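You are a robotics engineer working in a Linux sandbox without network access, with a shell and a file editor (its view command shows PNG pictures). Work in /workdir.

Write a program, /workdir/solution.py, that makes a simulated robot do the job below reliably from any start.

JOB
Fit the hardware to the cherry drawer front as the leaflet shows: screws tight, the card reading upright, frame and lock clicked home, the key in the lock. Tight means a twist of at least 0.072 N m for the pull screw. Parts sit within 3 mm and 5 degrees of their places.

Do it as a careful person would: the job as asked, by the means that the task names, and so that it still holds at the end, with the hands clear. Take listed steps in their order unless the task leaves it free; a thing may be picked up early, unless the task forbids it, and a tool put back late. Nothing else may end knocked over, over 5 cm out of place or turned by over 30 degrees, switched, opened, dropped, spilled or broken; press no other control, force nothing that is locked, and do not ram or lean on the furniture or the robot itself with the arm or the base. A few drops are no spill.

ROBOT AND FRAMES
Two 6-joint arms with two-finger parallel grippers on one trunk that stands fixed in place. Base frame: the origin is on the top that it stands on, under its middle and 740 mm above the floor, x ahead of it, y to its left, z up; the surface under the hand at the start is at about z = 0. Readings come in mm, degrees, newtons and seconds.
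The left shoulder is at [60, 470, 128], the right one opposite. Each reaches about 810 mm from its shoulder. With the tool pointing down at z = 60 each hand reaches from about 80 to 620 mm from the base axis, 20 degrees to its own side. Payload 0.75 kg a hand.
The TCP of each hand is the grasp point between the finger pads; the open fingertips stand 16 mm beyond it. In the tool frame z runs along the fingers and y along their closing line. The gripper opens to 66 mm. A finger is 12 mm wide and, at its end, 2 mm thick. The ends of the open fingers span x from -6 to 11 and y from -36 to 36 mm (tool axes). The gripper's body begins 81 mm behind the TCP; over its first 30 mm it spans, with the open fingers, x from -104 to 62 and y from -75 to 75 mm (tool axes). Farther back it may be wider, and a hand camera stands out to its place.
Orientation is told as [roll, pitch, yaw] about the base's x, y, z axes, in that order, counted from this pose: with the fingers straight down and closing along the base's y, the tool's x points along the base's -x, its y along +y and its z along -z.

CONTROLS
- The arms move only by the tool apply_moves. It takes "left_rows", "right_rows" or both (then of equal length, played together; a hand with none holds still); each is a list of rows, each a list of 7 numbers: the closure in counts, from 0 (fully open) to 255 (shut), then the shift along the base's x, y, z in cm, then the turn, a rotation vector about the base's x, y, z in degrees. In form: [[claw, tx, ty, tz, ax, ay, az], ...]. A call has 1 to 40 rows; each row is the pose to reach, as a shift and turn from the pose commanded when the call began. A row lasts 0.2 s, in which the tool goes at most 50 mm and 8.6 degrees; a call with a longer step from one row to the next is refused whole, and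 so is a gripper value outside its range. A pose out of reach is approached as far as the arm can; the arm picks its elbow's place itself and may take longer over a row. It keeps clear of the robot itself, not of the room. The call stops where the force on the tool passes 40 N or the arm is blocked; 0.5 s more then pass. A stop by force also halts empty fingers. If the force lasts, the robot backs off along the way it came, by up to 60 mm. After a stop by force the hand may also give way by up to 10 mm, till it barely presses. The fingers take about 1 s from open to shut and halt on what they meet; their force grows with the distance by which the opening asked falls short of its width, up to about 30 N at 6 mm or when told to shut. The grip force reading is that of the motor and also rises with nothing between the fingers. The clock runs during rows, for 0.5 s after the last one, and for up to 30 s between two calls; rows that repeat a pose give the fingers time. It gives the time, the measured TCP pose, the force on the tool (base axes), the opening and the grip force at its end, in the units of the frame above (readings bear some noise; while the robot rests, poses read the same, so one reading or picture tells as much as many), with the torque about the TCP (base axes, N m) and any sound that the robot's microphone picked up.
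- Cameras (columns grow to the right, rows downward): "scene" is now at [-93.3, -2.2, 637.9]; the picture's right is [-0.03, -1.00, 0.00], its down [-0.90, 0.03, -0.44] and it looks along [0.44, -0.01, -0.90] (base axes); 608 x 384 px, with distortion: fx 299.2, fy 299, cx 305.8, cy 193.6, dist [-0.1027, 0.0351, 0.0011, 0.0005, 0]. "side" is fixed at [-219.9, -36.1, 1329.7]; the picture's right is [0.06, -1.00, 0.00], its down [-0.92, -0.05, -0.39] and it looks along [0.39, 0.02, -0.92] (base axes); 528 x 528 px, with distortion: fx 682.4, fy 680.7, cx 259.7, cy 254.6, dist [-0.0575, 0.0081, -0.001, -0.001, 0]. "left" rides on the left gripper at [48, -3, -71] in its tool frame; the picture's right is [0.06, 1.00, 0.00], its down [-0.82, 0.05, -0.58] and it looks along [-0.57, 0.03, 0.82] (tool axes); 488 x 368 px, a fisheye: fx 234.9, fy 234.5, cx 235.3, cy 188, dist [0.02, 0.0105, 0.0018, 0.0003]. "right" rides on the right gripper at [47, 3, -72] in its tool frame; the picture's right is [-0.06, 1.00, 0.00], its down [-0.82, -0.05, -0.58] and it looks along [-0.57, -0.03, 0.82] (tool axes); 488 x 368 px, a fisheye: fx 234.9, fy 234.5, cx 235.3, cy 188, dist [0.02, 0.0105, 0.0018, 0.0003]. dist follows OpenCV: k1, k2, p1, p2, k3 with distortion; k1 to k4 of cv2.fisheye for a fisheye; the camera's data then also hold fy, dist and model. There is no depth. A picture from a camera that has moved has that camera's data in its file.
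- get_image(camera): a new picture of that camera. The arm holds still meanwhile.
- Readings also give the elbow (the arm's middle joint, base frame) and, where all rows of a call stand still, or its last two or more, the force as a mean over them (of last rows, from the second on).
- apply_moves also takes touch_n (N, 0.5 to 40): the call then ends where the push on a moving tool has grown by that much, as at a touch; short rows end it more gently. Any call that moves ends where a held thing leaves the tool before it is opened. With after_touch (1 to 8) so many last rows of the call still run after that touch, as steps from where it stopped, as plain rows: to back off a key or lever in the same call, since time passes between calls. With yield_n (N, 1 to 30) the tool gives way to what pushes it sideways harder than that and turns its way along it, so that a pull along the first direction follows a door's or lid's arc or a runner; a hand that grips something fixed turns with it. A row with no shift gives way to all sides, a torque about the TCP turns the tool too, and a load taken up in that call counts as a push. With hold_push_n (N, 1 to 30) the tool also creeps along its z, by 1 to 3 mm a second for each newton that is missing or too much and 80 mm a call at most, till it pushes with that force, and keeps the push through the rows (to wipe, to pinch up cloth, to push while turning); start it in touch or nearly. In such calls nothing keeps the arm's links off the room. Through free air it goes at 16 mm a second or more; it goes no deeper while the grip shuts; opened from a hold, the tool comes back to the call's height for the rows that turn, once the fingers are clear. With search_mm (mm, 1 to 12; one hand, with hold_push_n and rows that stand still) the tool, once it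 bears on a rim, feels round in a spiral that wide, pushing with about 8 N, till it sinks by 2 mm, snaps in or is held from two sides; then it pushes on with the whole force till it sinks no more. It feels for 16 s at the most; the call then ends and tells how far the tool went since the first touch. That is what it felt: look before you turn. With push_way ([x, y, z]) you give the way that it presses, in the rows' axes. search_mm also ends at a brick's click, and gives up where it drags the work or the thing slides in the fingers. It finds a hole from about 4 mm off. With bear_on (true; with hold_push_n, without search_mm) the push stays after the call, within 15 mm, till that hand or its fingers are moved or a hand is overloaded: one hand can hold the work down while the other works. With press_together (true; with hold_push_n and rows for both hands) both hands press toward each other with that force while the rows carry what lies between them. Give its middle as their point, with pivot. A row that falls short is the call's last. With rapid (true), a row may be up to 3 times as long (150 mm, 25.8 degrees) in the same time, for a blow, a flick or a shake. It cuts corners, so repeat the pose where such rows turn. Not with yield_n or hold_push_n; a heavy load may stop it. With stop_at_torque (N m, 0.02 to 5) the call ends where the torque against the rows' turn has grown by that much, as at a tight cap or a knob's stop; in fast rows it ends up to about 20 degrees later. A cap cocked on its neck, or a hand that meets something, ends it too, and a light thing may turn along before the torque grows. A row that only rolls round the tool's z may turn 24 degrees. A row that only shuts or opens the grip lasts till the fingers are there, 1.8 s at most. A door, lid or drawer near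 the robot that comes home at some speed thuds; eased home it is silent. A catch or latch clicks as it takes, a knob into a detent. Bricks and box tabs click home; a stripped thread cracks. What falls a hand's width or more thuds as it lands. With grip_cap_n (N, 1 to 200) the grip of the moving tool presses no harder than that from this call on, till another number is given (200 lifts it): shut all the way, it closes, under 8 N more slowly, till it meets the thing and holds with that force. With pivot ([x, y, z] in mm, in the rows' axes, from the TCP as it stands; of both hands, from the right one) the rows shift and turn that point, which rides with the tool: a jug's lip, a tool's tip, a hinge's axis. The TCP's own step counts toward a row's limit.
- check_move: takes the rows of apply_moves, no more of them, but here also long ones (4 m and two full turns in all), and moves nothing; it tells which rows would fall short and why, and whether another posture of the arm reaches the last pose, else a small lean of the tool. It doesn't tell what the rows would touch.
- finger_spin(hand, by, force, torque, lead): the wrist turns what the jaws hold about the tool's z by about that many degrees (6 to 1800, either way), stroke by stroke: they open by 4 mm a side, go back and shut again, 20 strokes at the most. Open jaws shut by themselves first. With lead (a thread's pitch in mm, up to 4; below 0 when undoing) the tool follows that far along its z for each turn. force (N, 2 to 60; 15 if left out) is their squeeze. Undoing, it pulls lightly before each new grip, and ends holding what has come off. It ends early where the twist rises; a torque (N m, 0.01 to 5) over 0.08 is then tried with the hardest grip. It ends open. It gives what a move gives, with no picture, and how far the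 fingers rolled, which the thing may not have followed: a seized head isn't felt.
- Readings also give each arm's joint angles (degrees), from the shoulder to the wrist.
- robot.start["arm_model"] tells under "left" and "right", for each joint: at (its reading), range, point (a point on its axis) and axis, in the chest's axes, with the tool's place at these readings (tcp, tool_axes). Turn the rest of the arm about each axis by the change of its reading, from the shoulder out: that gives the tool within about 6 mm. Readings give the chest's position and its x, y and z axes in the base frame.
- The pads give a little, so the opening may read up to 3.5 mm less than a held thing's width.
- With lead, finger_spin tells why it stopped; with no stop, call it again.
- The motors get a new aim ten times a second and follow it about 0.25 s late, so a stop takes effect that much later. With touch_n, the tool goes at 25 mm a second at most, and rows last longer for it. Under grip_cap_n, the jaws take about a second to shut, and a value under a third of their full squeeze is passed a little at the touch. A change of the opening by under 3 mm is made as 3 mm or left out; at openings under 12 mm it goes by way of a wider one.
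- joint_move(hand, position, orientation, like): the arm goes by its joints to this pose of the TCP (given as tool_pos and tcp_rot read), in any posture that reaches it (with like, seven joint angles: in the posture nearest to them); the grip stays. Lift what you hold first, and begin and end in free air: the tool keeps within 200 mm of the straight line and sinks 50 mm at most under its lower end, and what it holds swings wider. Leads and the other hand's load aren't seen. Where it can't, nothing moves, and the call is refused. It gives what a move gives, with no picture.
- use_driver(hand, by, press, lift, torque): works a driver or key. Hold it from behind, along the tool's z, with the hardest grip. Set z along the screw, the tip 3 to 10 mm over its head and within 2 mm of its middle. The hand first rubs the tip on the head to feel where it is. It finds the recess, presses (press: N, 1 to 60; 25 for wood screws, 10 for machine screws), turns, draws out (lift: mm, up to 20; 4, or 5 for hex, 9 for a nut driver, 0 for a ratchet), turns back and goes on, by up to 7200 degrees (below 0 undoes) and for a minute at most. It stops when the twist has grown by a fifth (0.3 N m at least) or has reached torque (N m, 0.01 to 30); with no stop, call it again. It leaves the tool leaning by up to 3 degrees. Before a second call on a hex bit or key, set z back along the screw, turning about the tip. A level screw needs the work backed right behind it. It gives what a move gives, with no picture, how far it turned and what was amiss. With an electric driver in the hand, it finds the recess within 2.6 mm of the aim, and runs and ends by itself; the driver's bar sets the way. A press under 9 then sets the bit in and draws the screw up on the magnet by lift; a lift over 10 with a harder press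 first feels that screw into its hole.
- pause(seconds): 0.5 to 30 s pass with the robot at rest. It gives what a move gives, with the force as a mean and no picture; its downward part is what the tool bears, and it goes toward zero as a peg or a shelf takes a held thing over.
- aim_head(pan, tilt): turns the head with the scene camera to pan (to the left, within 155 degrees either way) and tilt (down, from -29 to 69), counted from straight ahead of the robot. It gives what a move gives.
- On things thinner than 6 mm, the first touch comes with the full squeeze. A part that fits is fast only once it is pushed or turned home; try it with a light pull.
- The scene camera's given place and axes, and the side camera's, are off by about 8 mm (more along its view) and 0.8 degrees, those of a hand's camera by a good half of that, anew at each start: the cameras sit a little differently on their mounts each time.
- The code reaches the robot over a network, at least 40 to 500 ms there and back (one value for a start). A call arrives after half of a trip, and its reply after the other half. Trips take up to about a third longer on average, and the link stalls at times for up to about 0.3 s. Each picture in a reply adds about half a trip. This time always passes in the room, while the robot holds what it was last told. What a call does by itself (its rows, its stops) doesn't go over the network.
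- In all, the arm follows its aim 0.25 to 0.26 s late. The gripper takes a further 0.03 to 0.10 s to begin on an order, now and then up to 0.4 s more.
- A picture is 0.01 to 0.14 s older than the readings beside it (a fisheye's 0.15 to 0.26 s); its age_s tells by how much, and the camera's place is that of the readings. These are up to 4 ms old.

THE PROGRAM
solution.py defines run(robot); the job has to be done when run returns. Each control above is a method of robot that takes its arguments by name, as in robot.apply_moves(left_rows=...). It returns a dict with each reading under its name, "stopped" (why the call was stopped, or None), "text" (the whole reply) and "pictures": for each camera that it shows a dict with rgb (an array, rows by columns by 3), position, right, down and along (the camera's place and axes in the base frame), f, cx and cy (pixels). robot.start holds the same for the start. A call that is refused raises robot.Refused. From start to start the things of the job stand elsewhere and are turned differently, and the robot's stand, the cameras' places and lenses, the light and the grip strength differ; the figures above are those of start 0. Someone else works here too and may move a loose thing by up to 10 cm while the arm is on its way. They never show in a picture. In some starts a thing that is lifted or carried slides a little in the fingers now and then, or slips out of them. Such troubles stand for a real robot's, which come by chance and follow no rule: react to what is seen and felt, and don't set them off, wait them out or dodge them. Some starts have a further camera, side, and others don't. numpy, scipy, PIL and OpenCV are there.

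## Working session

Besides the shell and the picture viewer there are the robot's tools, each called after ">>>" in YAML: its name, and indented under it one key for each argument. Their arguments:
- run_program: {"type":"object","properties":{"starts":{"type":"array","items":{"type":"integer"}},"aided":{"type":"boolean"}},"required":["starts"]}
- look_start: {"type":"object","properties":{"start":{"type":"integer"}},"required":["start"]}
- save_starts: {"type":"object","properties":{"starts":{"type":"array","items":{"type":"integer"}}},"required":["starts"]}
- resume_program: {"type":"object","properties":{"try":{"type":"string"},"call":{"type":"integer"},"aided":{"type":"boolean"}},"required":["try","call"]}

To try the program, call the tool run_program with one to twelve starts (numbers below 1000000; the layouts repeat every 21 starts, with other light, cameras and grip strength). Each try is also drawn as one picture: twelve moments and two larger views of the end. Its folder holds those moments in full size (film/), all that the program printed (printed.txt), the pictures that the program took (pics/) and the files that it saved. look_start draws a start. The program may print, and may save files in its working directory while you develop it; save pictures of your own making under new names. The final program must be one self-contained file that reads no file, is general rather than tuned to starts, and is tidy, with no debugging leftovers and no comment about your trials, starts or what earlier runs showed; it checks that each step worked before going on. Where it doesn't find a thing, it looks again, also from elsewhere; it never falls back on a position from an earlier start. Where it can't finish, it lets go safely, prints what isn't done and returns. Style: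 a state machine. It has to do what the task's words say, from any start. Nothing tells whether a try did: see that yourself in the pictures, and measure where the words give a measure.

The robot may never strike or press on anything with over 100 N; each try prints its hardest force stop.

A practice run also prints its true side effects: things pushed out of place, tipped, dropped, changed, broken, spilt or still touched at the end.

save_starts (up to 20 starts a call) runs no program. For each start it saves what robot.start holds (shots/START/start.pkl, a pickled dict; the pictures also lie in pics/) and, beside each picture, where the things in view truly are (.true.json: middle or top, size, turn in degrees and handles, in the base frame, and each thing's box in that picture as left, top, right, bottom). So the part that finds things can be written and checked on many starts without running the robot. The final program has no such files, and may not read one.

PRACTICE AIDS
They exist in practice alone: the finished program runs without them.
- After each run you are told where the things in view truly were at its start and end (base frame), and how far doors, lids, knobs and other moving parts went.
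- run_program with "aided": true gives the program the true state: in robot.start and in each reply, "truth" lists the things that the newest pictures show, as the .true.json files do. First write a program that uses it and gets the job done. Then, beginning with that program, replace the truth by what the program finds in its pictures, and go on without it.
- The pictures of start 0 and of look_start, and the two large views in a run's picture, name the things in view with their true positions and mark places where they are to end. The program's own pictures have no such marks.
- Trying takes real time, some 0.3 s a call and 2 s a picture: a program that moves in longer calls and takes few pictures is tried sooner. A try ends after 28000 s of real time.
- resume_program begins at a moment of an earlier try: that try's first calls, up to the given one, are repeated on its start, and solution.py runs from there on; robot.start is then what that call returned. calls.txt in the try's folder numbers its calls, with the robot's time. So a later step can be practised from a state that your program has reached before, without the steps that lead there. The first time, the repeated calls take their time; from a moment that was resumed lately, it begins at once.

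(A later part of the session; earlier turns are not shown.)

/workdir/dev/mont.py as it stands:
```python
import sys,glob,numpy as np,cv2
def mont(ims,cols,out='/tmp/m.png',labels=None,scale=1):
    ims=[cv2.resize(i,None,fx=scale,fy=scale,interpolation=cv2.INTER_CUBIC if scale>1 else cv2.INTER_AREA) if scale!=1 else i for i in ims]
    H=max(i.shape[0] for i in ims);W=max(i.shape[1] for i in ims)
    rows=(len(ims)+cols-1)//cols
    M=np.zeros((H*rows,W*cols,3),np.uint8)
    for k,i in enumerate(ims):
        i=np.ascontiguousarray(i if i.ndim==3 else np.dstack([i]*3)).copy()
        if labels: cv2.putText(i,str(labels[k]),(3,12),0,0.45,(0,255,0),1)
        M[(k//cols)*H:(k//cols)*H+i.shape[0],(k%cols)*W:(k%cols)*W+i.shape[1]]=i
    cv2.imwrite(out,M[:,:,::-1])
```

```bash
cd /workdir; cat src/10_geom.py src/20_camera.py src/25_edges.py
```

```text
import math

import cv2
import numpy as np
from numpy.linalg import inv, norm
from scipy.optimize import least_squares

DOWN = np.diag([-1., 1., -1.])      # tool axes with the fingers straight down


# ---------------------------------------------------------------- geometry

def rotation(vec):
    """Rotation matrix of a rotation vector in degrees."""
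    return cv2.Rodrigues(np.radians(np.asarray(vec, float)))[0]


def rotvec(R):
    """Rotation vector, in degrees, of a rotation matrix."""
    axis = np.array([R[2, 1] - R[1, 2], R[0, 2] - R[2, 0], R[1, 0] - R[0, 1]]) / 2
    angle = math.atan2(norm(axis), (np.trace(R) - 1) / 2)
    return np.degrees(axis * angle / max(norm(axis), 1e-12))


def pose(R=np.eye(3), t=(0, 0, 0)):
    T = np.eye(4)
    T[:3, :3], T[:3, 3] = R, t
    return T


def shift(x=0., y=0., z=0.):
    return pose(t=(x, y, z))


def planar(x, y, yaw=0., z=0.):
    return pose(rotation((0, 0, yaw)), (x, y, z))


def hand_down(x, y, z, yaw):
    return pose(rotation((0, 0, yaw)) @ DOWN, (x, y, z))


def apply(T, points):
    return np.asarray(points, float) @ T[:3, :3].T + T[:3, 3]


def nudged(T, x):
    """T moved in its own axes by a shift x[:3] and a rotation vector x[3:]."""
    return T @ pose(rotation(x[3:6]), x[:3])


def heading(T):
    """Yaw of a thing lying flat, or of a hand pointing down."""
    return math.degrees(math.atan2(-T[0, 1], T[1, 1]))


def wrap(angle, period=360.):
    return (angle + period / 2) % period - period / 2


def blend(A, B, f):
    return pose(rotation(f * rotvec(B[:3, :3] @ A[:3, :3].T)) @ A[:3, :3], A[:3, 3] + f * (B[:3, 3] - A[:3, 3]))


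# ---------------------------------------------------------------- pictures and edge fitting

class View:
    """One picture with its lens and its pose T in the base frame."""

    def __init__(self, picture, mount=np.eye(4)):
        self.image = np.asarray(picture['rgb'], np.float32)
        u, _, vt = np.linalg.svd(np.array([picture['right'], picture['down'], picture['along']]).T)
        self.T = pose(u @ vt, picture['position']) @ mount
        self.focal = np.array([picture['f'], picture.get('fy', picture['f'])])
        self.centre = np.array([picture['cx'], picture['cy']])
        self.dist = np.array(picture.get('dist', np.zeros(5)))
        self.fisheye = picture.get('model') == 'fisheye'
        self.hidden = np.zeros(self.image.shape[:2], np.uint8)
        if self.fisheye:
            self.hidden[:] = 1
            cv2.circle(self.hidden, tuple(int(c) for c in self.centre), int(1.12 * self.focal[0]), 0, -1)
        self.hidden[:3] = self.hidden[-3:] = self.hidden[:, :3] = self.hidden[:, -3:] = 1

    def pixels(self, T, points):
        """Pixels of points that are given in the frame T."""
        P, k = apply(inv(self.T) @ T, points), self.dist
        if self.fisheye:
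            r = np.hypot(P[..., 0], P[..., 1]) + 1e-9
            angle = np.minimum(np.arctan2(r, P[..., 2]), 1.7)
            a2 = angle * angle
            gain = angle * (1 + a2 * (k[0] + a2 * (k[1] + a2 * (k[2] + a2 * k[3])))) / r
            return P[..., :2] * gain[..., None] * self.focal + self.centre
        x, y = np.moveaxis(P[..., :2] / np.maximum(P[..., 2:], 1), -1, 0)
        r2 = x * x + y * y
        gain = 1 + r2 * (k[0] + r2 * (k[1] + r2 * k[4]))
        bent = [x * gain + 2 * k[2] * x * y + k[3] * (r2 + 2 * x * x),
                y * gain + 2 * k[3] * x * y + k[2] * (r2 + 2 * y * y)]
        return np.stack(bent, -1) * self.focal + self.centre

    def sample(self, uv, image=None, mode=cv2.INTER_CUBIC):
        """Values of the picture, or of an image of its size, at a table of pixels."""
        uv = np.clip(uv, -9, 9999).astype(np.float32)
        return cv2.remap(self.image if image is None else image, uv[..., 0], uv[..., 1], mode)

    def sees(self, uv):
        height, width = self.hidden.shape
        index = np.clip(np.round(uv), 0, (width - 1, height - 1)).astype(int)
        return self.hidden[index[..., 1], index[..., 0]] == 0

    def hide(self, T, corners, margin=3):
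        """Leave out of all fits what a convex body with these corners covers."""
        corners = np.asarray(corners, float)
        f = np.linspace(0, 1, 9)[:, None, None, None]
        uv = self.pixels(T, (corners[:, None] * f + corners[None] * (1 - f)).reshape(-1, 3))
        hull = cv2.convexHull(np.round(uv).astype(np.int32))
        cv2.fillPoly(self.hidden, [hull], 1)
        cv2.polylines(self.hidden, [hull], True, 1, 2 * margin)

    def top_view(self, T, xs, ys, z):
        """The picture laid onto a level grid of the frame T (rows: xs), and where it is seen."""
        X, Y = np.meshgrid(xs, ys, indexing='ij')
        uv = self.pixels(T, np.stack([X, Y, np.full(X.shape, float(z))], -1))
        return self.sample(uv, mode=cv2.INTER_LINEAR), self.sees(uv)


# An edge model is a table of points on outlines that run anticlockwise as seen from above:
# point (3), tangent (3), colour weights of inside less outside (3, all 0 for any step), and the side
# from which the edge is clean (INSIDE: the camera stands over its inner side).
ANY, DARK, BRIGHT, WARM = (0, 0, 0), (-.33, -.33, -.33), (.33, .33, .33), (.5, 0, -.5)
BOTH, INSIDE, OUTSIDE = 0, 1, -1


def edges(points, tangents, colour, side):
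    return np.c_[points, tangents, np.tile([*colour, side], (len(points), 1))]


def line(a, b, count, colour, side=BOTH):
    a, b = np.array(a, float), np.array(b, float)
    f = (np.arange(count)[:, None] + .5) / count
    return edges(a + (b - a) * (.03 + .94 * f), np.tile((b - a) / norm(b - a), (count, 1)), colour, side)


def rectangle(x, y, z, w, h, counts, colour, side=BOTH):
    corners = [(x + a * w / 2, y + b * h / 2, z) for a, b in ((-1, -1), (1, -1), (1, 1), (-1, 1))]
    return np.vstack([line(corners[i], corners[(i + 1) % 4], counts[i % 2], colour, side) for i in range(4)])


def circle(x, y, z, r, count, colour, side=BOTH, span=(0, 360)):
    a = np.radians(span[0] + (span[1] - span[0]) * (np.arange(count) + .5) / count)
    return edges(np.c_[x + r * np.cos(a), y + r * np.sin(a), np.full(count, z)],
                 np.c_[-np.sin(a), np.cos(a), np.zeros(count)], colour, side)


def moved(T, model):
    return np.c_[apply(T, model[:, :3]), model[:, 3:6] @ T[:3, :3].T, model[:, 6:]]


def box(xs, ys, zs):
    return np.array([(x, y, z) for x in xs for y in ys for z in zs], float)


def project(view, T, model):
    """The part of a model that is clean from this view, its pixels and their outward normals."""
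    toward = (inv(T) @ view.T)[:2, 3] - model[:, :2]
    inward = toward[:, 1] * model[:, 3] - toward[:, 0] * model[:, 4]
    model = model[inward * model[:, 9] >= 0]
    uv = view.pixels(T, model[:, :3])
    along = view.pixels(T, model[:, :3] + .1 * model[:, 3:6]) - uv
    along /= norm(along, axis=1)[:, None] + 1e-9
    return model, uv, np.c_[-along[:, 1], along[:, 0]]


def contrast(steps, model):
    """Strength of colour steps (..., point, 3) as each point's weights count it."""
    weights = model[:, 6:9]
    return np.where(weights.any(1), (steps * weights).sum(-1), norm(steps, axis=-1) / 1.7)


def find_edges(view, T, model, reach):
    """Look across each model edge for the picture's edge: points, pixels found, normals, found or not."""
    model, uv, normals = project(view, T, model)
    seen = view.sees(uv)
    model, uv, normals = model[seen], uv[seen], normals[seen]
    if not len(model):
        return model[:, :3], uv, normals, np.zeros(0, bool)
    offsets = np.arange(-reach - 1.5, reach + 1.51, .5)
    across = uv + normals * offsets[:, None, None]
    profile = sum(view.sample(across + k * normals[:, ::-1] * (1, -1)) for k in (-1, 0, 1)) / 3
    strength = contrast(profile[:-2] - profile[2:], model)
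    middle = strength[1:-1]
    peaks = np.where((middle >= strength[:-2]) & (middle > strength[2:]), middle, 0)
    peaks = peaks * np.exp(-.5 * (offsets[2:-2, None] / reach) ** 2)
    i, k = peaks.argmax(0), np.arange(len(model))
    a, b, c = strength[i, k], strength[i + 1, k], strength[i + 2, k]
    found = uv + normals * (offsets[i + 2] + .25 * (a - c) / np.minimum(a - 2 * b + c, -1e-6))[:, None]
    return model[:, :3], found, normals, (peaks.max(0) > 4) & view.sees(found)


def fit(pairs, T, spread, reaches=(5, 3, 2, 1.5)):
    """Fit the pose T to (view, model) pairs; spread is how far it may be off in x, y, z and their turns.
    Returns the pose and the share of the model's visible points that lie on the picture's edges."""
    x, prior = np.zeros(6), np.diag(1 / np.square(np.array(spread, float)))
    for reach in reaches:
        found = [(view, *find_edges(view, nudged(T, x), model, reach)) for view, model in pairs]
        good = np.concatenate([f[4] for f in found])
        if good.sum() < 6:
            return T, 0.

        def misses(x):
            return np.concatenate([((v.pixels(nudged(T, x), P) - uv) * n).sum(1) for v, P, uv, n, _ in found])[good]

        for _ in range(4):
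            miss = misses(x)
            J = np.stack([(misses(x + step) - miss) / .02 for step in np.eye(6) * .02], 1)
            weights = 1 / (1 + (miss / max(reach / 4, .4)) ** 2) / max(reach / 3, .6) ** 2
            x = x - np.linalg.solve(J.T * weights @ J + prior, J.T * weights @ miss + prior @ x)
    return nudged(T, x), float((abs(misses(x)) < .9).sum() / len(good))


def spaced(limit, step):
    count = int(round(limit / step))
    return np.arange(-count, count + 1) * float(step)


def search(pairs, T, xs, ys, zs=(0,), yaws=(0,), blur=2.5):
    """Try all these shifts and turns of T, and return the one whose edges match best."""
    shifts, best = box(xs, ys, zs), (-np.inf, T)
    smooth = [cv2.GaussianBlur(view.image, (0, 0), blur) for view, _ in pairs]
    for yaw in yaws:
        turned, score = T @ planar(0, 0, yaw), 0
        for (view, model), image in zip(pairs, smooth):
            model, _, normals = project(view, turned, model)
            uv = view.pixels(turned, model[:, :3] + shifts[:, None])
            inner, outer = (view.sample(uv + s * blur * normals, image, cv2.INTER_LINEAR) for s in (-1, 1))
            score = score + (np.tanh(contrast(inner - outer, model) / 25) * view.sees(uv)).sum(1)
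        if score.max() > best[0]:
            best = (score.max(), turned @ shift(*shifts[score.argmax()]))
    return best[1]
```

```bash
cd /workdir; cat src/40_models.py src/45_parts.py src/50_arm.py
```

```text
# ---------------------------------------------------------------- shapes (mm)

TIP = 16            # the fingertips stand this far beyond the TCP
TOP = 19            # face of the drawer front; its frame has x toward the lock and y toward its top edge
PULL_ROW, CARD_ROW, LOCK_X, SCREW_X = -34, 32, 115, 60


def finger_edges(width):
    parts = []
    for s in (-1, 1):
        y = s * (width / 2 - .06)
        near, far, outer = np.array([4.83, y, TIP]), np.array([-4.83, y, TIP]), np.array([4.83, y + s * 1.92, TIP])
        for a, b, count in ((near, far, 8), (far, far + 40 * np.array([-.369, s * .103, -1]), 20),
                            (outer + 25 * np.array([.199, s * .431, -1]), outer, 14)):
            parts.append(line(*(a, b)[::s], count, DARK))
    return np.vstack(parts)


def finger_bodies(width):
    """Corners of convex bodies that hold the fingers, in tool axes."""
    slices = ((TIP, -5, 5, 0, 2), (-14, -16, 11, 3, 15), (-45, -28, 20, 5, 38), (-75, -34, 26, 5, 55))
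    rings = [[box((x0, x1), (s * (width / 2 + y0), s * (width / 2 + y1)), (z,)) for z, x0, x1, y0, y1 in slices]
             for s in (-1, 1)]
    return [np.vstack(r[i:i + 2]) for r in rings for i in range(3)]


def front_edges(fitted=()):
    """The drawer front's outline, and those of its holes and recesses that are still open."""
    parts = [rectangle(0, 0, TOP, 340.3, 144.2, (56, 20), WARM)]
    if 'plate' not in fitted:
        parts += [rectangle(0, PULL_ROW, TOP, 151.9, 30.2, (16, 6), DARK, INSIDE)]
        parts += [circle(s * SCREW_X, PULL_ROW, TOP - 1.4, 5.2, 14, DARK) for s in (-1, 1)]
    if 'card' not in fitted:
        parts += [rectangle(0, CARD_ROW, TOP - .4, 78.1, 40, (12, 8), DARK, INSIDE)]
    if 'frame' not in fitted:
        parts += [circle(s * 47, CARD_ROW, TOP, 2.5, 10, DARK) for s in (-1, 1)]
    if 'ring' not in fitted:
        parts += [circle(LOCK_X, CARD_ROW, TOP, 15.9, 20, DARK, INSIDE)]
        parts += [circle(LOCK_X, CARD_ROW, TOP - 1.4, 9.6, 7, DARK, BOTH, (a - 50, a + 50)) for a in (0, 180)]
        parts += [line((LOCK_X + s * 4, CARD_ROW + s * 8.1, TOP - 1.4), (LOCK_X - s * 4, CARD_ROW + s * 8.1, TOP - 1.4),
                       4, DARK) for s in (-1, 1)]
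    return np.vstack(parts)


class Part:
    """A piece of hardware. Its frame lies in the middle of the face that it rests on when fitted."""

    def __init__(self, rest, home, entry, width, grasp, body, outline):
        self.rest, self.home = shift(*rest), shift(*home)       # on its stand, and on the front
        self.entry = entry                                      # how far it goes into the front
        self.width = width                                      # between the fingers
        self.grasp = pose(DOWN, (grasp[0], 0, grasp[1] + TIP))  # from the fingertips' x and z
        self.body, self.edges = box(*body), np.vstack(outline)


BRASS, NOT_BRASS = (.5, .4, -.4), (-.5, -.4, .4)
PARTS = {
    'plate': Part((0, -26, 24), (0, PULL_ROW, TOP - 1.4), 1.4, 28, (-16, 0), ((-75, 75), (-14, 14), (0, 3)),
                  [rectangle(0, 0, 3, 149.7, 27.8, (30, 8), ANY, INSIDE)]
                  + [circle(s * SCREW_X, 0, 3, 5.5, 14, ANY) for s in (-1, 1)]),
    'pull': Part((0, 90, 16), (0, PULL_ROW, TOP + 1.6), 6, 11, (-8, 22), ((-70, 70), (-9, 9), (-6, 36)),
                 [circle(-SCREW_X, 0, 4, 3, 12, ANY)]
                 + [line((s * 69.5, -s * 8.5, 4), (s * 69.5, s * 8.5, 4), 8, ANY, INSIDE) for s in (-1, 1)]
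                 + [line(*((-69.5, s * 8.5, 4), (-42, s * 8.5, 4))[::-s], 10, ANY, INSIDE) for s in (-1, 1)]
                 + [line(*((60, s * 8.5, 4), (69.5, s * 8.5, 4))[::-s], 4, ANY, INSIDE) for s in (-1, 1)]
                 + [line((s * 32, s * 5.5, 30.5), (-s * 32, s * 5.5, 30.5), 14, ANY) for s in (-1, 1)]),
    'frame': Part((0, 35, 19), (0, CARD_ROW, TOP), 10, 48, (0, -1), ((-52, 52), (-24, 24), (-10, 3)),
                  [rectangle(0, 0, 3, 103.4, 47.6, (22, 12), ANY, INSIDE),
                   rectangle(0, 0, 3, 71, 32.4, (14, 8), ANY, OUTSIDE)]),
    'ring': Part((0, -85, 24), (LOCK_X, CARD_ROW, TOP - 1.4), 1.4, 30, (0, 0), ((-15, 15), (-15, 15), (0, 4)),
                 [circle(0, 0, 4, 15, 36, ANY, INSIDE), circle(0, 0, 0, 15, 36, ANY, OUTSIDE)]),
    'lock': Part((-60, -85, 24), (LOCK_X, CARD_ROW, TOP + 2.6), 20, 24, (0, -1), ((-12, 12), (-12, 12), (-20, 4)),
                 [circle(0, 0, 4, 10.7, 30, ANY, INSIDE), rectangle(0, 0, 4, 7.5, 2.5, (4, 2), DARK)]),
}


def board_edges(gone=()):
    """The hardware board's outline and those of the parts that are still on it."""
    return np.vstack([rectangle(0, 0, 16, 190, 240, (26, 32), (.4, 0, -.6), INSIDE)]
                     + [moved(part.rest, part.edges) for name, part in PARTS.items() if name not in gone])


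# ---------------------------------------------------------------- arms

JOINTS = [0, 1, 3, 4, 5, 6]                     # the readings' third joint is fixed
PLAY = np.array([.07, .9, .3, .16, .18, .12])   # degrees by which each joint's friction lets it trail its aim
PLAY_OUT = np.array([0, .002, .0005, 0, 0, 0])  # and how that grows for each mm of reach beyond 400


class Trouble(Exception):
    """A step did not work."""


class Arm:
    """One arm: its kinematics, its newest readings and its moves."""

    def __init__(self, robot, side):
        model, chest = robot.start['arm_model'][side], np.array(robot.start['chest position'])
        self.robot, self.side, self.claw, self.sounds = robot, side, 0, ''
        self.zero = np.array(model['at'])[JOINTS]
        self.points = np.array(model['point'])[JOINTS] + chest
        self.axes = np.array(model['axis'])[JOINTS]
        self.axes /= norm(self.axes, axis=1)[:, None]
        u, _, vt = np.linalg.svd(np.array(model['tool_axes']).T)
        self.tool = pose(u @ vt, model['tcp'] + chest)
        self.shoulder = self.points[0, :2]
        self.mount = np.eye(4)      # from the hand camera's given pose to its true one
        self.read(robot.start)
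        self.eye = inv(self.T) @ View(robot.start['pictures'][side]).T      # the camera in tool axes

    def read(self, reply):
        roll, pitch, yaw = reply[self.side + '_tcp_rot']
        R = rotation((0, 0, yaw)) @ rotation((0, pitch, 0)) @ rotation((roll, 0, 0)) @ DOWN
        self.T = pose(R, reply[self.side + '_tool_pos'])
        self.q = self.solve(self.T, np.array(reply[self.side + '_joint angles'])[JOINTS])
        self.width = reply[self.side + '_grip_width']
        self.reply = reply

    def forward(self, q):
        """The tool's pose at these joint angles, and its change for a degree of each."""
        T, axes, points = np.eye(4), [], []
        for axis, point, angle in zip(self.axes, self.points, q - self.zero):
            axes.append(T[:3, :3] @ axis)
            points.append(apply(T, point))
            R = rotation(axis * angle)
            T = T @ pose(R, point - R @ point)
        T = T @ self.tool
        return T, np.vstack([np.radians(np.cross(axes, T[:3, 3] - points)).T, np.transpose(axes)])

    def solve(self, goal, q):
        for _ in range(15):
            T, J = self.forward(q)
            error = np.r_[goal[:3, 3] - T[:3, 3], rotvec(goal[:3, :3] @ T[:3, :3].T)]
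            if norm(error) < .01:
                break
            step = np.linalg.solve(J.T @ J + 1e-4 * np.eye(6), J.T @ error)
            q = q + step / max(1, abs(step).max() / 20)
        return q

    def reach(self, T):
        return norm(T[:2, 3] - self.shoulder)

    def spare(self, T):
        """How much farther out the hand could point down at this height."""
        return math.sqrt(max(606 ** 2 - (T[2, 3] + 72) ** 2, 0)) - self.reach(T)

    def spin(self, T):
        """The last joint's angle for a hand that points down at T."""
        x, y = T[:2, 3] - self.shoulder
        return wrap(heading(T) - math.degrees(math.atan2(y, x)))

    def stretch(self, A, B, step):
        """Poses from A to B, slow at both ends, turning the way that the last joint can."""
        turn = wrap(heading(B) - heading(A))
        turn += 360 * round((self.spin(B) - self.spin(A) - turn) / 360)
        level = pose(rotation((0, 0, -turn)) @ B[:3, :3], B[:3, 3])
        count = int(1.5 * max(norm(B[:3, 3] - A[:3, 3]) / step, abs(turn) / 7.5,
                              norm(rotvec(level[:3, :3] @ A[:3, :3].T)) / 5)) + 2
        poses = []
        for f in np.arange(1, count + 1) / count:
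            f = f * f * (3 - 2 * f)
            T = blend(A, level, f)
            poses.append(pose(rotation((0, 0, turn * f)) @ T[:3, :3], T[:3, 3]))
        return poses

    def slack(self, T):
        return PLAY + PLAY_OUT * (self.reach(T) - 400)

    def aims(self, poses):
        """What to command so that the tool follows these poses: each joint is led by its friction's
        share, and eased back at the end so that it stays put."""
        q, lead, aims = self.q, np.zeros(6), []
        for T in poses:
            ahead = self.solve(T, q)
            q, lead = ahead, np.clip(lead + 8 * (ahead - q), -self.slack(T), self.slack(T))
            aims.append(self.forward(q + lead)[0])
        return aims + [aims[-1], poses[-1]]

    def go(self, *goals, step=36):
        poses = [self.T]
        for goal in goals:
            poses += self.stretch(poses[-1], goal, step)
        self.send(self.aims(poses[1:]))

    def send(self, aims):
        if play({self: aims}):
            raise Trouble(f'the {self.side} arm was stopped: {self.reply["stopped"]}')

    def nudge(self, point):
        """Move the TCP by a few mm with waist, elbow and wrist alone. The rows hold no turn, since turns
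        come in coarse steps; the shoulder's play takes up the difference."""
        J, used = self.forward(self.q)[1], [0, 2, 4]
        change = np.linalg.solve(J[:3, used], point - self.T[:3, 3])
        lead = np.clip(8 * change, -self.slack(self.T)[used], self.slack(self.T)[used])
        way = inv(inv(J)[used, :3])
        count = int(norm(point - self.T[:3, 3]) / 3) + 1
        steps = [lead + change * (i + 1) / count for i in range(count)]
        self.send([shift(*way @ step) @ self.T for step in steps + [steps[-1], change]])

    def settle(self, goal, within=.7, height=1., tries=5):
        """Correct the hand's pose till its readings are near the goal."""
        for _ in range(tries):
            error = goal[:3, 3] - self.T[:3, 3]
            if norm(error) > 8 or norm(rotvec(goal[:3, :3] @ self.T[:3, :3].T)) > .9:
                self.go(goal, step=12)
            elif norm(error[:2]) > within or abs(error[2]) > height:
                self.nudge(goal[:3, 3])
            else:
                break

    def aim_claw(self, width):
        """Set the opening for the moves to come."""
        self.claw = int(np.clip(round((66 - width) / .259), 0, 255))

    def grip(self, width, **options):
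        self.aim_claw(width)
        play({self: [self.T] * 2}, **options)

    def look(self, hide=True):
        """A picture from the hand's camera, with the fingers left out."""
        view = View(self.robot.get_image(camera=self.side)['pictures'][self.side], self.mount)
        self.T = view.T @ inv(self.eye)
        self.q = self.solve(self.T, self.q)
        for body in finger_bodies(self.width) if hide else ():
            view.hide(self.T, body, 4)
        return view

    def calibrate(self):
        """Find how the camera really sits on the hand, from the fingers at two openings."""
        pairs = []
        for width in (66, 42):
            self.grip(width)
            view = self.look(hide=False)
            view.T = self.eye
            pairs.append((view, finger_edges(self.width)))
        T = search(pairs, np.eye(4), spaced(20, 2), spaced(16, 2), spaced(24, 3), blur=3)
        T, match = fit(pairs, T, (10, 10, 10, .4, .4, .4), (8, 5, 3, 2, 1.5))
        if match < .6:
            raise Trouble(f'the {self.side} camera does not show the fingers clearly')
        self.mount = self.mount @ inv(self.eye) @ inv(T) @ self.eye
        self.eye = inv(T) @ self.eye

    def vantage(self, point, yaw, height):
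        """A hand pose, this high over a point, from which the camera sees it clear of the fingers."""
        T = hand_down(*point[:2], point[2] + height, yaw) @ shift((height + 71) * .3 - 48)
        T[:2, 3] -= (T[:2, 3] - self.shoulder) / self.reach(T) * max(0, 30 - self.spare(T))
        return T


def play(aims, **options):
    """Send lists of poses, counted from each arm's present pose, as rows. Returns why it was stopped."""
    last = {arm: arm.T for arm in aims}
    length = max(len(poses) for poses in aims.values())
    for start in range(0, length, 40):
        rows = {}
        for arm, poses in aims.items():
            part = (poses + [poses[-1]] * length)[start:min(start + 40, length)]
            A, last[arm] = last[arm], part[-1]
            rows[arm.side + '_rows'] = [[arm.claw, *((T[:3, 3] - A[:3, 3]) / 10).tolist(),
                                         *rotvec(T[:3, :3] @ A[:3, :3].T).tolist()] for T in part]
        reply = arm.robot.apply_moves(**rows, **options)
        for arm in aims:
            arm.read(reply)
        if reply['stopped']:
            return reply['stopped']
    return None
```

```bash
cd /workdir; cat src/70_job.py; cat dev/wrap.py build.py
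```

```text
# ---------------------------------------------------------------- the job

ROUGH = (20, 20, 12, 3, 3, 4)       # how far off a thing's pose may be at a hand's first look
NEAR = (4, 4, 3, .6, .6, 1)         # and after the hand has come closer


class Job:
    """The state machine. Each state is a method that returns the name of the next one."""

    def __init__(self, robot):
        self.robot = robot
        self.left, self.right = Arm(robot, 'left'), Arm(robot, 'right')
        self.places = {}        # newest pose of each thing on the table
        self.fitted = []        # parts that are on the front
        self.name = 'plate'     # the part that is being fitted
        self.held = None        # its pose in tool axes while it is in the hand

    # ---- looking

    def park(self, *arms):
        """Raise these hands and swing them aside, out of the head camera's view."""
        for arm in arms:
            side = np.sign(arm.shoulder[1])
            home = hand_down(240, 470 * side, 285, 0)
            if norm(arm.T[:3, 3] - home[:3, 3]) > 30:
                up = hand_down(*arm.T[:2, 3], max(arm.T[2, 3], 110), heading(arm.T))
                high = hand_down(min(up[0, 3], 250), side * max(side * up[1, 3], 130), 270, heading(arm.T))
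                arm.go(up, high, home, step=48)

    def survey(self, *names):
        """Find these things with the head camera."""
        self.park(self.right, self.left)
        missing = list(names)
        for pan, tilt in ((0, 60), (-25, 55), (25, 55)):
            self.robot.aim_head(pan=pan, tilt=tilt)
            view = View(self.robot.get_image(camera='scene')['pictures']['scene'])
            maps = colour_maps(view, mat_tint(view))
            for name in list(missing):
                _, T = spot(view, maps, LOOKS[name])
                x, y = T[:2, 3]
                score, T = spot(view, maps, LOOKS[name], (x - 220, x + 220, y - 220, y + 220), 2.5,
                                heading(T) + spaced(4, 1))
                if score > .4:
                    self.places[name] = T
                    missing.remove(name)
            if not missing:
                return
        raise Trouble('could not find: ' + ', '.join(missing))

    def locate(self, arm, name, model, wide=False, view=None):
        """Measure a thing's pose with a hand's camera, starting from where it was last seen."""
        pairs, T = [(view or arm.look(), model)], self.places[name]
        if wide:
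            T = search([(pairs[0][0], model[::2])], T, spaced(45, 3), spaced(45, 3), yaws=spaced(6, 2))
            T, match = fit(pairs, T, ROUGH, (10, 7, 5, 3, 2, 1.5))
        else:
            T = search([(pairs[0][0], model[::2])], T, spaced(9, 1.5), spaced(9, 1.5), blur=2)
            T, match = fit(pairs, T, NEAR)
        if match < .5:
            raise Trouble(f'the {name} is not where it was')
        self.places[name] = T
        return T

    # ---- states

    def prepare(self):
        self.park(self.right, self.left)
        for arm in (self.left, self.right):
            arm.calibrate()
        return 'turn_front'

    def turn_front(self):
        """Swing the front round on the mat till both arms reach the places that they serve."""
        self.survey(*LOOKS)
        surveyed, fronts = dict(self.places), {}
        for arm, yaw in ((self.left, 0), (self.right, 180)):
            x, y = PUSH_POINTS[arm.side]
            self.places['front'] = surveyed['front']
            arm.claw = 0
            arm.go(hand_down(240, np.sign(y) * 230, 240, yaw),
                   arm.vantage(apply(surveyed['front'], (x * .8, y * .3, TOP)), yaw, 140), step=48)
            fronts[arm] = self.locate(arm, 'front', front_edges(), wide=True)
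            arm.claw = 255
            beside = hand_down(*apply(fronts[arm], (x, y + np.sign(y) * 16, 7 + TIP)), yaw)
            arm.go(shift(z=45) @ beside)
            arm.settle(shift(z=45) @ beside, 2, 2)
            arm.go(beside, step=20)
        middle = np.mean([T[:3, 3] for T in fronts.values()], 0)
        correction = shift(*(middle - surveyed['front'][:3, 3])[:2])
        self.places = {name: correction @ T for name, T in surveyed.items()}
        states = plan_turn(self.places, self.left, self.right)
        aims = {}
        for arm, front in fronts.items():
            x, y = PUSH_POINTS[arm.side]
            path = [hand_down(*p + (front[:3, 3] - middle)[:2], arm.T[2, 3], heading(arm.T))
                    for p in on_front(states, (x, y - np.sign(y) * 4))]
            aims[arm] = arm.aims([blend(A, B, f) for A, B in zip([arm.T] + path, path) for f in (.5, 1)])
        if play(aims):
            raise Trouble('the front did not slide')
        self.places['front'] = planar(*states[-1])
        backs = {arm: 12 * np.sign(PUSH_POINTS[arm.side][1]) * self.places['front'][:3, 1] for arm in fronts}
        play({arm: arm.aims([shift(*back[:2], z) @ arm.T for z in (0, 5, 20, 45, 70, 85)]) for arm, back in backs.items()})
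        self.park(self.right)
        return 'take'

    def take(self):
        """Pick the next part off the hardware board."""
        arm, part, model = self.left, PARTS[self.name], board_edges(self.fitted)
        arm.claw = 0
        board = self.places['board']
        arm.go(arm.vantage(apply(board, (0, 0, 16)), heading(board), 170), step=48)
        board = self.locate(arm, 'board', model, wide=True)
        arm.aim_claw(part.width + 18)
        arm.go(shift(z=45) @ board @ part.rest @ part.grasp)
        board = self.locate(arm, 'board', model)
        arm.settle(shift(z=12) @ board @ part.rest @ part.grasp, 1.5, 3)
        view = arm.look()
        board = self.locate(arm, 'board', model, view=view)
        T, match = fit([(view, part.edges)], board @ part.rest, (2, 2, .2, .1, .1, 1))
        arm.settle(T @ part.grasp, 1, .6, 6)
        print('grasp', (inv(T) @ arm.T)[:3, 3], rotvec((inv(T) @ arm.T)[:3, :3] @ DOWN))
        arm.grip(0)
        self.held = inv(arm.T) @ T
        arm.go(shift(z=50) @ arm.T)
        self.feel(arm, arm.look(), (1.5, 1.5, 1, 2, 2, 2))
        return 'carry'

    def feel(self, arm, view, spread=(1, 1, .7, 1, 1, 1)):
        """Measure how the part sits in the hand, and leave it out of the picture for further fits."""
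        part = PARTS[self.name]
        T, match = fit([(view, part.edges)], arm.T @ self.held, spread)
        view.hide(T, part.body)
        self.held = inv(arm.T) @ T
        print('held', self.held[:3, 3], rotvec(self.held[:3, :3] @ DOWN), round(match, 2))

    def over_home(self, height):
        """The hand's pose that has the held part this high over its place."""
        return self.places['front'] @ shift(z=height) @ PARTS[self.name].home @ inv(self.held)

    def sight(self, arm, wide=False):
        """Look at the held part and the front. Returns the part's shift and turn from its place."""
        view = arm.look()
        self.feel(arm, view)
        front = self.locate(arm, 'front', front_edges(self.fitted), wide, view)
        off = inv(front @ PARTS[self.name].home) @ arm.T @ self.held
        print('   off', off[:3, 3], rotvec(off[:3, :3]))
        return np.r_[off[:3, 3], rotvec(off[:3, :3])]

    def inspect(self, arm, name):
        """Look at a part that lies on the front. Returns its shift and turn from its place."""
        part, view = PARTS[name], arm.look()
        clear = view.hidden.copy()
        view.hide(self.places['front'] @ part.home, part.body, 6)
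        home = self.locate(arm, 'front', front_edges(self.fitted), view=view) @ part.home
        view.hidden = clear
        T = search([(view, part.edges)], home, spaced(8, 1), spaced(8, 1), blur=1.5)
        T, match = fit([(view, part.edges)], T, (2, 2, 2, 1, 1, 2))
        off = inv(home) @ T
        print('   lies', off[:3, 3], rotvec(off[:3, :3]))
        return np.r_[off[:3, 3], rotvec(off[:3, :3])]

    def carry(self):
        arm = self.left
        arm.go(self.over_home(90))
        self.sight(arm, wide=True)
        arm.go(self.over_home(30))
        self.sight(arm)
        return 'seat'

    def align(self, arm, height, within=.4):
        """Bring the held part this high over its place, looking after every correction."""
        for _ in range(8):
            arm.settle(self.over_home(height), .7 * within, .8, 3)
            off = self.sight(arm)
            if abs(off[:2]).max() < within and abs(off[2] - height) < 1.2 and abs(off[5]) < .45:
                return
            if abs(off[5]) > .35:
                arm.go(self.over_home(height + 3), step=12)

    def seat(self):
        arm, part = self.left, PARTS[self.name]
        arm.go(self.over_home(part.entry + 6), step=12)
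        self.sight(arm)
        self.align(arm, part.entry + 1)
        if part.entry > 2:
            for height in np.r_[np.arange(part.entry - 3, 0, -4), -2]:
                arm.nudge(self.over_home(height)[:3, 3])
                self.sight(arm)
        arm.grip(part.width + 8)
        self.inspect(arm, self.name)
        arm.go(shift(z=35) @ arm.T)
        self.inspect(arm, self.name)
        self.fitted.append(self.name)
        return 'next'

    def run(self, state='prepare'):
        while state != 'done':
            state = self.step(state)

    def step(self, state):
        return getattr(self, state)()


def run(robot):
    Job(robot).run()


# ================= dev wrapper (never in the final program)
import pickle,glob,os,traceback,time
np.set_printoptions(precision=2,suppress=True,linewidth=160)
class Spy:
    def __init__(s,r): s.r=r; s.start=r.start; s.Refused=r.Refused; s.n=0; s.t=r.start.get('time_s',0); s.truth={}; s.log=open('log.txt','w'); s.pic=None
    def __getattr__(s,k):
        f=getattr(s.r,k)
        def g(**kw):
            o=f(**kw); s.n+=1; s.t=o.get('time_s',s.t)
            for t in o.get('truth') or []:
                if isinstance(t,dict): s.truth[t['name']]=t
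            extra=[l for l in o.get('text','').split('\n') if not l.startswith(('time_s','left_','right_','chest','head pan','left joints','right joints','taken','truth'))]
            hs=[h for h in('left','right') if h+'_rows' in kw or kw.get('hand')==h]
            s.log.write(f"{s.n} {s.t} {k} {[(a,b) for a,b in kw.items() if 'rows' not in a]} "+' '.join(f"{h[0]} {o.get(h+'_tool_pos')} {o.get(h+'_tcp_rot')} F{o.get(h+'_contact_force')} w{o.get(h+'_grip_width')} g{o.get(h+'_grasp_force')}" for h in hs)+f" {o.get('stopped') or ''} {extra if extra else ''}\n"); s.log.flush()
            return o
        return g
SPY=None; NF=[0]
_print=print
def print(*a):
    t=' '.join(str(x) for x in a); SPY.log.write('> '+t+'\n'); SPY.log.flush()
    if t[:1].isupper(): _print(t)
_fit=fit
def fit(pairs,T,spread,*a,**k):
    T2,m=_fit(pairs,T,spread,*a,**k); NF[0]+=1; v,M=pairs[-1]
    who=sys._getframe(1).f_code.co_name
    SPY.log.write(f"   fit{NF[0]} {who} match {m:.2f} d {(inv(T)@T2)[:3,3]} {rotvec((inv(T)@T2)[:3,:3])} at {T2[:3,3]} yaw {heading(T2):.2f} tilt {np.degrees(T2[:2,2])}\n")
    pickle.dump((who,[(dict(v.__dict__,image=v.image.astype(np.uint8)),M) for v,M in pairs],T,spread,T2,m),open(f'fit{NF[0]:03d}.pkl','wb'))
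    return T2,m
import sys
def _state(j):
    return {k:({a:b for a,b in v.__dict__.items() if a!='robot'} if isinstance(v,Arm) else v) for k,v in j.__dict__.items() if k!='robot'}
_step=Job.step
def _st(j,state):
    SPY.log.write(f'=== {state} after call {SPY.n} t={SPY.t}\n'); pickle.dump((state,SPY.t,SPY.n,_state(j)),open(f'state_{SPY.n:04d}.pkl','wb'))
    if state in STOP: return 'done'
    return _step(j,state)
Job.step=_st
def run(robot):
    global SPY
    SPY=Spy(robot); t=robot.start.get('time_s',0); t0=time.time()
    if RESUME and t>0:
        state,_,n,d=pickle.loads(RESUME); SPY.n=n
        j=Job.__new__(Job); j.robot=SPY
        for k,v in d.items():
            if k in('left','right'):
                a=Arm.__new__(Arm); a.__dict__.update(v); a.robot=SPY; v=a
            setattr(j,k,v)
        for a in(j.left,j.right): a.read(SPY.pause(seconds=.5))
        exec(PATCH)
        j.run(FIRST or state)
    else: Job(SPY).run()
    SPY.log.write('real %.0f s\n'%(time.time()-t0)); SPY.log.close()
"""build.py [final] | [stop=a,b] [resume=runs/x/state_NNNN.pkl] [first=state] [extra=file] [patch=code]"""
import sys,glob
a=dict((x.split('=',1)+[''])[:2] for x in sys.argv[1:])
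s=''.join(open(f).read() for f in sorted(glob.glob('/workdir/src/*.py')))
if 'final' not in a:
    if 'extra' in a: s+='\n'+open(a['extra']).read()
    s+='\nSTOP=%r; FIRST=%r; PATCH=%r; RESUME=%r\n'%(a.get('stop','').split(','),a.get('first'),a.get('patch',''),open(a['resume'],'rb').read() if 'resume' in a else None)+open('/workdir/dev/wrap.py').read()
open('/workdir/solution.py','w').write(s); compile(s,'solution.py','exec')
```

```bash
cd /workdir; cat src/30_survey.py src/60_turn.py; cat dev/lib.py dev/lg.py dev/show.py; ls runs; ls shots/0 shots/0/pics
```

```text
# ---------------------------------------------------------------- finding things by colour

# Colours as log(R/B), log(R/G) and log brightness, each less that of the mat.
COLOURS = {'mat': (0, 0, 0), 'cherry': (1.11, .61, .1), 'walnut': (.73, .36, -.23), 'white': (.5, .25, .8),
           'tan': (1.07, .44, .2), 'brass': (1.6, .45, .3), 'red': (1.65, 1.2, 0), 'black': (.47, .24, -1.1)}


def frame_of(colour, z, w, h, band, x=0):
    """Four patches that surround a w by h rectangle."""
    return [(colour, .25, z, x, s * (h + band) / 2, w, band) for s in (-1, 1)] + \
           [(colour, .25, z, x + s * (w + band) / 2, 0, band, h) for s in (-1, 1)]


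# How each thing looks from above: patches of (colour, weight, height, x, y, width, depth).
LOOKS = {
    'front': [('cherry', 1, 19, 0, 0, 340, 144), ('cherry', -.08, 19, 115, 32, 18, 18)]
    + [(c, -w, *r) for c, w, *r in frame_of('cherry', 19, 340, 144, 12)],
    'board': [('walnut', 1, 16, 0, 0, 190, 240), ('white', .15, 27, 0, -26, 150, 28)]
    + [(c, -w, *r) for c, w, *r in frame_of('walnut', 16, 190, 240, 12)],
    'screws': [('tan', 1, 30, 0, 0, 50, 80), ('white', -1, 30, 0, 0, 50, 80)]
    + [(c, -w, *r) for c, w, *r in frame_of('tan', 30, 62, 92, 12)],
    'card': [('white', .6, 32, 0, -5, 76, 28), ('red', .6, 32, 0, 14, 76, 10)]
    + [(c, -w, *r) for c, w, *r in frame_of('white', 32, 80, 42, 12)],
    'driver': [('red', .3, 220, 0, 0, 36, 36), ('red', .3, 110, 0, 0, 30, 30), ('brass', .2, 180, 84, 0, 20, 20),
               ('brass', .2, 120, 84, 0, 16, 16), ('tan', .5, 70, 42, 0, 190, 70)]
    + [(c, -w / 2, *r) for c, w, *r in frame_of('red', 226, 46, 46, 12) + frame_of('tan', 70, 190, 70, 12, 42)],
}


def tint(rgb):
    logs = np.log(np.maximum(rgb, 0) + 8)
    return np.stack([logs[..., 0] - logs[..., 2], logs[..., 0] - logs[..., 1], logs.mean(-1)], -1)


def mat_tint(view):
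    """The colour of the mat in this picture: the bluest part of the working area."""
    rgb, seen = view.top_view(np.eye(4), np.arange(80, 480, 4.), np.arange(-560, 560, 4.), 0)
    tints = tint(rgb)[seen]
    return np.median(tints[tints[:, 0] < np.percentile(tints[:, 0], 35)], 0)


def colour_maps(view, mat):
    """For each known colour, how surely each pixel has it."""
    metric = np.array([[1 / .2, -.5 / .05, 0], [0, 1 / .05, 0], [0, 0, 1 / .35]])
    tints = (tint(view.image) - mat) @ metric
    far = np.stack([((tints - np.array(c) @ metric) ** 2).sum(-1) for c in COLOURS.values()])
    near = np.exp(-.5 * (far - far.min(0))).astype(np.float32)
    return dict(zip(COLOURS, near / near.sum(0)))


def spot(view, maps, patches, area=(70, 580, -520, 520), cell=4., yaws=range(-180, 180, 5)):
    """The place and turn at which these patches best match the picture, and how well."""
    xs, ys = np.arange(area[0], area[1], cell), np.arange(area[2], area[3], cell)
    X, Y = np.meshgrid(xs, ys, indexing='ij')
    layers = {}
    for colour, _, z, *_ in patches:
        uv = view.pixels(np.eye(4), np.stack([X, Y, np.full(X.shape, float(z))], -1))
        layers[colour, z] = view.sample(uv, maps[colour], cv2.INTER_LINEAR) * view.sees(uv)
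    half = int(max(math.hypot(abs(x) + w / 2, abs(y) + h / 2) for *_, x, y, w, h in patches) / cell) + 1
    grid = np.stack(np.meshgrid(*[np.arange(-half, half + 1) * cell] * 2, indexing='ij'), -1)
    best = (-np.inf, None)
    for yaw in yaws:
        local = grid @ rotation((0, 0, yaw))[:2, :2]
        kernels = dict.fromkeys(layers, 0)
        for colour, weight, z, x, y, w, h in patches:
            inside = np.clip((np.array([w, h]) / 2 - abs(local - (x, y))) / cell + .5, 0, 1).prod(-1)
            kernels[colour, z] = kernels[colour, z] + weight * inside / inside.sum()
        score = sum(cv2.filter2D(layers[k], -1, kernels[k], borderType=cv2.BORDER_CONSTANT) for k in layers)
        i, j = np.unravel_index(score.argmax(), score.shape)
        if score[i, j] > best[0]:
            best = (float(score[i, j]), planar(xs[i], ys[j], yaw))
    return best


# ---------------------------------------------------------------- planning the front's turn

# Footprints (x, y, width, depth) of what stands round the front.
FOOTPRINTS = {'board': (0, 0, 190, 240), 'screws': (0, 0, 50, 80), 'card': (0, 0, 80, 60), 'driver': (42, 0, 190, 70)}
TRUNK_RADIUS = 62
PUSH_POINTS = {'left': (-110, 78), 'right': (95, -78)}      # where the fingers push, in the front's frame


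def on_front(states, point):
    """Where a point of the front lies for front states (..., [x, y, yaw])."""
    c, s = np.cos(np.radians(states[..., 2])), np.sin(np.radians(states[..., 2]))
    return states[..., :2] + np.stack([c * point[0] - s * point[1], s * point[0] + c * point[1]], -1)


def overreach(states, left, right):
    """How far the worst of the front's working points lies beyond easy reach of the arm that serves it."""
    needs = ((left, (LOCK_X, CARD_ROW), 555), (left, (0, PULL_ROW), 550), (right, (0, CARD_ROW), 560),
             (right, (SCREW_X, PULL_ROW), 500), (right, (-SCREW_X, PULL_ROW), 500))
    return np.max([norm(on_front(states, p) - arm.shoulder, axis=-1) - limit for arm, p, limit in needs], 0)


def plan_turn(places, left, right):
    """The best way to swing the front's lock end forward between two fingers that push its long sides.
    While it turns they can also shift it sideways. Returns its states [x, y, yaw] along the way."""
    start = np.array([*places['front'][:2, 3], heading(places['front'])])
    rim = [apply(places[name], rectangle(x, y, 0, w, h, (w // 14, h // 14), ANY)[:, :3])
           for name, (x, y, w, h) in FOOTPRINTS.items() if name in places]
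    rim = np.vstack(rim + [circle(0, 0, 0, TRUNK_RADIUS, 16, ANY)[:, :3]])[:, :2]
    drifts = np.repeat(box(*[spaced(100, 25)] * 3), 6, axis=1)
    best = (np.inf, None)
    for goal in np.arange(max(start[2] + 6, -24), max(start[2] + 7, 13), 6):
        yaws = np.linspace(start[2], goal, 19)
        sideways = np.radians((yaws[1:] + yaws[:-1]) / 2)
        steps = drifts[..., None] * np.c_[-np.sin(sideways), np.cos(sideways)] * np.radians(yaws[1] - yaws[0])
        centres = start[:2] + np.cumsum(np.concatenate([0 * steps[:, :1], steps], 1), 1)
        states = np.concatenate([centres, np.broadcast_to(yaws[:, None], (len(centres), 19, 1))], -1)
        away = rim - centres[:, :, None]
        c, s = np.cos(np.radians(yaws))[:, None], np.sin(np.radians(yaws))[:, None]
        gap = np.maximum(abs(c * away[..., 0] + s * away[..., 1]) - 170, abs(c * away[..., 1] - s * away[..., 0]) - 72)
        hands = {arm: on_front(states, PUSH_POINTS[arm.side]) for arm in (left, right)}
        cost = (overreach(states[:, -1], left, right) + .5 * np.maximum(14 - gap.min(-1), 0).sum(-1)
                + .02 * abs(drifts).mean(-1)
                + sum(np.maximum(norm(p - arm.shoulder, axis=-1) - 570, 0).max(-1) for arm, p in hands.items())
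                + np.maximum(115 - norm(hands[right] - places['driver'][:2, 3], axis=-1), 0).max(-1))
        if cost.min() < best[0]:
            best = (cost.min(), states[cost.argmin()])
    return best[1]
import sys,pickle,time,glob,os; sys.path.insert(0,'/workdir/dev')
from mont import mont
exec(''.join(open(f).read() for f in sorted(glob.glob('/workdir/src/*.py'))))
np.set_printoptions(precision=2,suppress=True,linewidth=170)
def rundir(r): return glob.glob(f'/workdir/runs/{int(r):03d}_*')[0]
def loadfit(r,n):
    who,ps,T,spread,T2,m=pickle.load(open(f'{rundir(r)}/fit{n:03d}.pkl','rb')); pairs=[]
    for d,M in ps:
        v=View.__new__(View); v.__dict__.update(d); v.image=v.image.astype(np.float32); pairs.append((v,M))
    return pairs,T,spread,T2,m
def draw(v,T,M,sc=1.5,gamma=1,mask=True):
    im=(255*(v.image/255)**gamma).astype(np.uint8)
    im=cv2.resize(im,None,fx=sc,fy=sc,interpolation=cv2.INTER_CUBIC)
    if mask:
        c,_=cv2.findContours(cv2.resize(v.hidden,None,fx=sc,fy=sc,interpolation=0),cv2.RETR_LIST,cv2.CHAIN_APPROX_NONE); cv2.drawContours(im,c,-1,(0,200,255),1)
    if M is not None:
        P,uv,n,ok=find_edges(v,T,M,1.5)
        if len(P):
            p=v.pixels(T,P); ok=ok&(abs(((p-uv)*n).sum(1))<.9)
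            for q,o in zip((p+.5)*sc-.5,ok): cv2.circle(im,(int(round(q[0])),int(round(q[1]))),1,(0,255,0) if o else (255,0,255),-1)
    return im
def crop(im,c,w,h,sc):
    x,y=int(c[0]*sc),int(c[1]*sc); w=int(w*sc);h=int(h*sc)
    return np.pad(im,((h,h),(w,w),(0,0)))[y+h//2:y+h//2+h,x+w//2:x+w//2+w]
from scipy.optimize import least_squares
def dims(views,make,p0,sd=1.5,spread=(3,3,3,1,1,1),verbose=True):
    """views: [(view,T)], make(p,i)->edge model; joint fit of named dims and poses"""
    names=list(p0); p=np.array([p0[k] for k in names],float); n=len(p); x=np.r_[p,np.zeros(6*len(views))]
    D=lambda x:dict(zip(names,x[:n]))
    for reach in(4,3,2,1.5,1.5):
        obs=[]
        for i,(v,T) in enumerate(views):
            M=make(D(x),i); Ti=nudged(T,x[n+6*i:n+6*i+6]); P,uv,nr,ok=find_edges(v,Ti,M,reach)
            idx=np.array([np.argmin(norm(M[:,:3]-q,axis=1)) for q in P[ok]],int); obs.append((idx,uv[ok],nr[ok]))
        def res(x):
            r=[((v.pixels(nudged(T,x[n+6*i:n+6*i+6]),make(D(x),i)[idx,:3])-uv)*nr).sum(1) for i,((v,T),(idx,uv,nr)) in enumerate(zip(views,obs))]
            return np.r_[np.concatenate(r),.3*(x[:n]-p)/sd,.3*x[n:]/np.tile(spread,len(views))]
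        s=least_squares(res,x,loss='cauchy',f_scale=.4); x=s.x
    e=np.sqrt(np.diag(inv(s.jac.T@s.jac)))*.3
    if verbose: print({k:'%.2f±%.2f'%(a,b) for k,a,b in zip(names,x,e)},'med',np.median(abs(s.fun)).round(2))
    return D(x),[nudged(T,x[n+6*i:n+6*i+6]) for i,(v,T) in enumerate(views)]
"""lg.py run [start=N] [from=call] [to=call] [all=1] : compact log"""
import sys,glob,re
a=dict(x.split('=') for x in sys.argv[2:]); d=glob.glob(f"/workdir/runs/{int(sys.argv[1]):03d}_start{a.get('start','*')}")[0]; n=0
for l in open(d+'/log.txt'):
    m=re.match(r'(\d+) ',l)
    if m: n=int(m[1])
    if not int(a.get('from',0))<=n<=int(a.get('to',1e9)): continue
    l=l.rstrip()
    if 'get_image' in l: continue
    if l.startswith('   fit'):
        w=l.split()
        if a.get('all')=='2': print(l)
        else: print('  ',w[0],w[1],w[3],end='')
        continue
    if m and 'all' not in a and not re.search(r"g[\d.]+ +\S",l) and 'apply_moves []' in l: continue
    if l.startswith('> held') and 'all' not in a: continue
    print(re.sub(r' +',' ',l.replace('apply_moves','mv').replace(', ',' '))[:int(a.get('w',330))])
"""show.py run n n n ... [sc=1] [cols=3] [crop=x,y,w,h] [raw=1] [g=gamma]"""
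from lib import *
a=dict(x.split('=') for x in sys.argv[1:] if '=' in x); ns=[x for x in sys.argv[1:] if '=' not in x]; sc=float(a.get('sc',1)); ims=[]; lab=[]
for n in ns[1:]:
    r,n=n.split(':') if ':' in n else (ns[0],n)
    pairs,T,sp,T2,m=loadfit(r,int(n)); v,M=pairs[-1]; im=draw(v,T2,None if 'raw' in a else M,sc,float(a.get('g',1)),'raw' not in a)
    if 'crop' in a: x,y,w,h=map(float,a['crop'].split(',')); im=crop(im,(x,y),w,h,sc)
    ims.append(im); lab.append('%s:%s %.2f'%(r,n,m))
mont(ims,int(a.get('cols',3)),labels=lab)
002_start1
003_start0
004_start0
005_start0
006_start0
006_start7
007_start0
007_start4
008_start0
009_start0
010_start0
011_start0
012_start0
013_start0
014_start0
015_start0
016_start0
016_start11
016_start5
017_start0
018_start0
019_start0
020_start0
021_start0
022_start0
023_start0
024_start0
025_start0
026_start0
027_start0
028_start0
029_start0
shots/0:
pics
start.pkl

shots/0/pics:
000_left.json
000_left.png
000_left.true.json
000_right.json
000_right.png
000_right.true.json
000_scene.json
000_scene.png
000_scene.true.json
000_side.json
000_side.png
000_side.true.json
```

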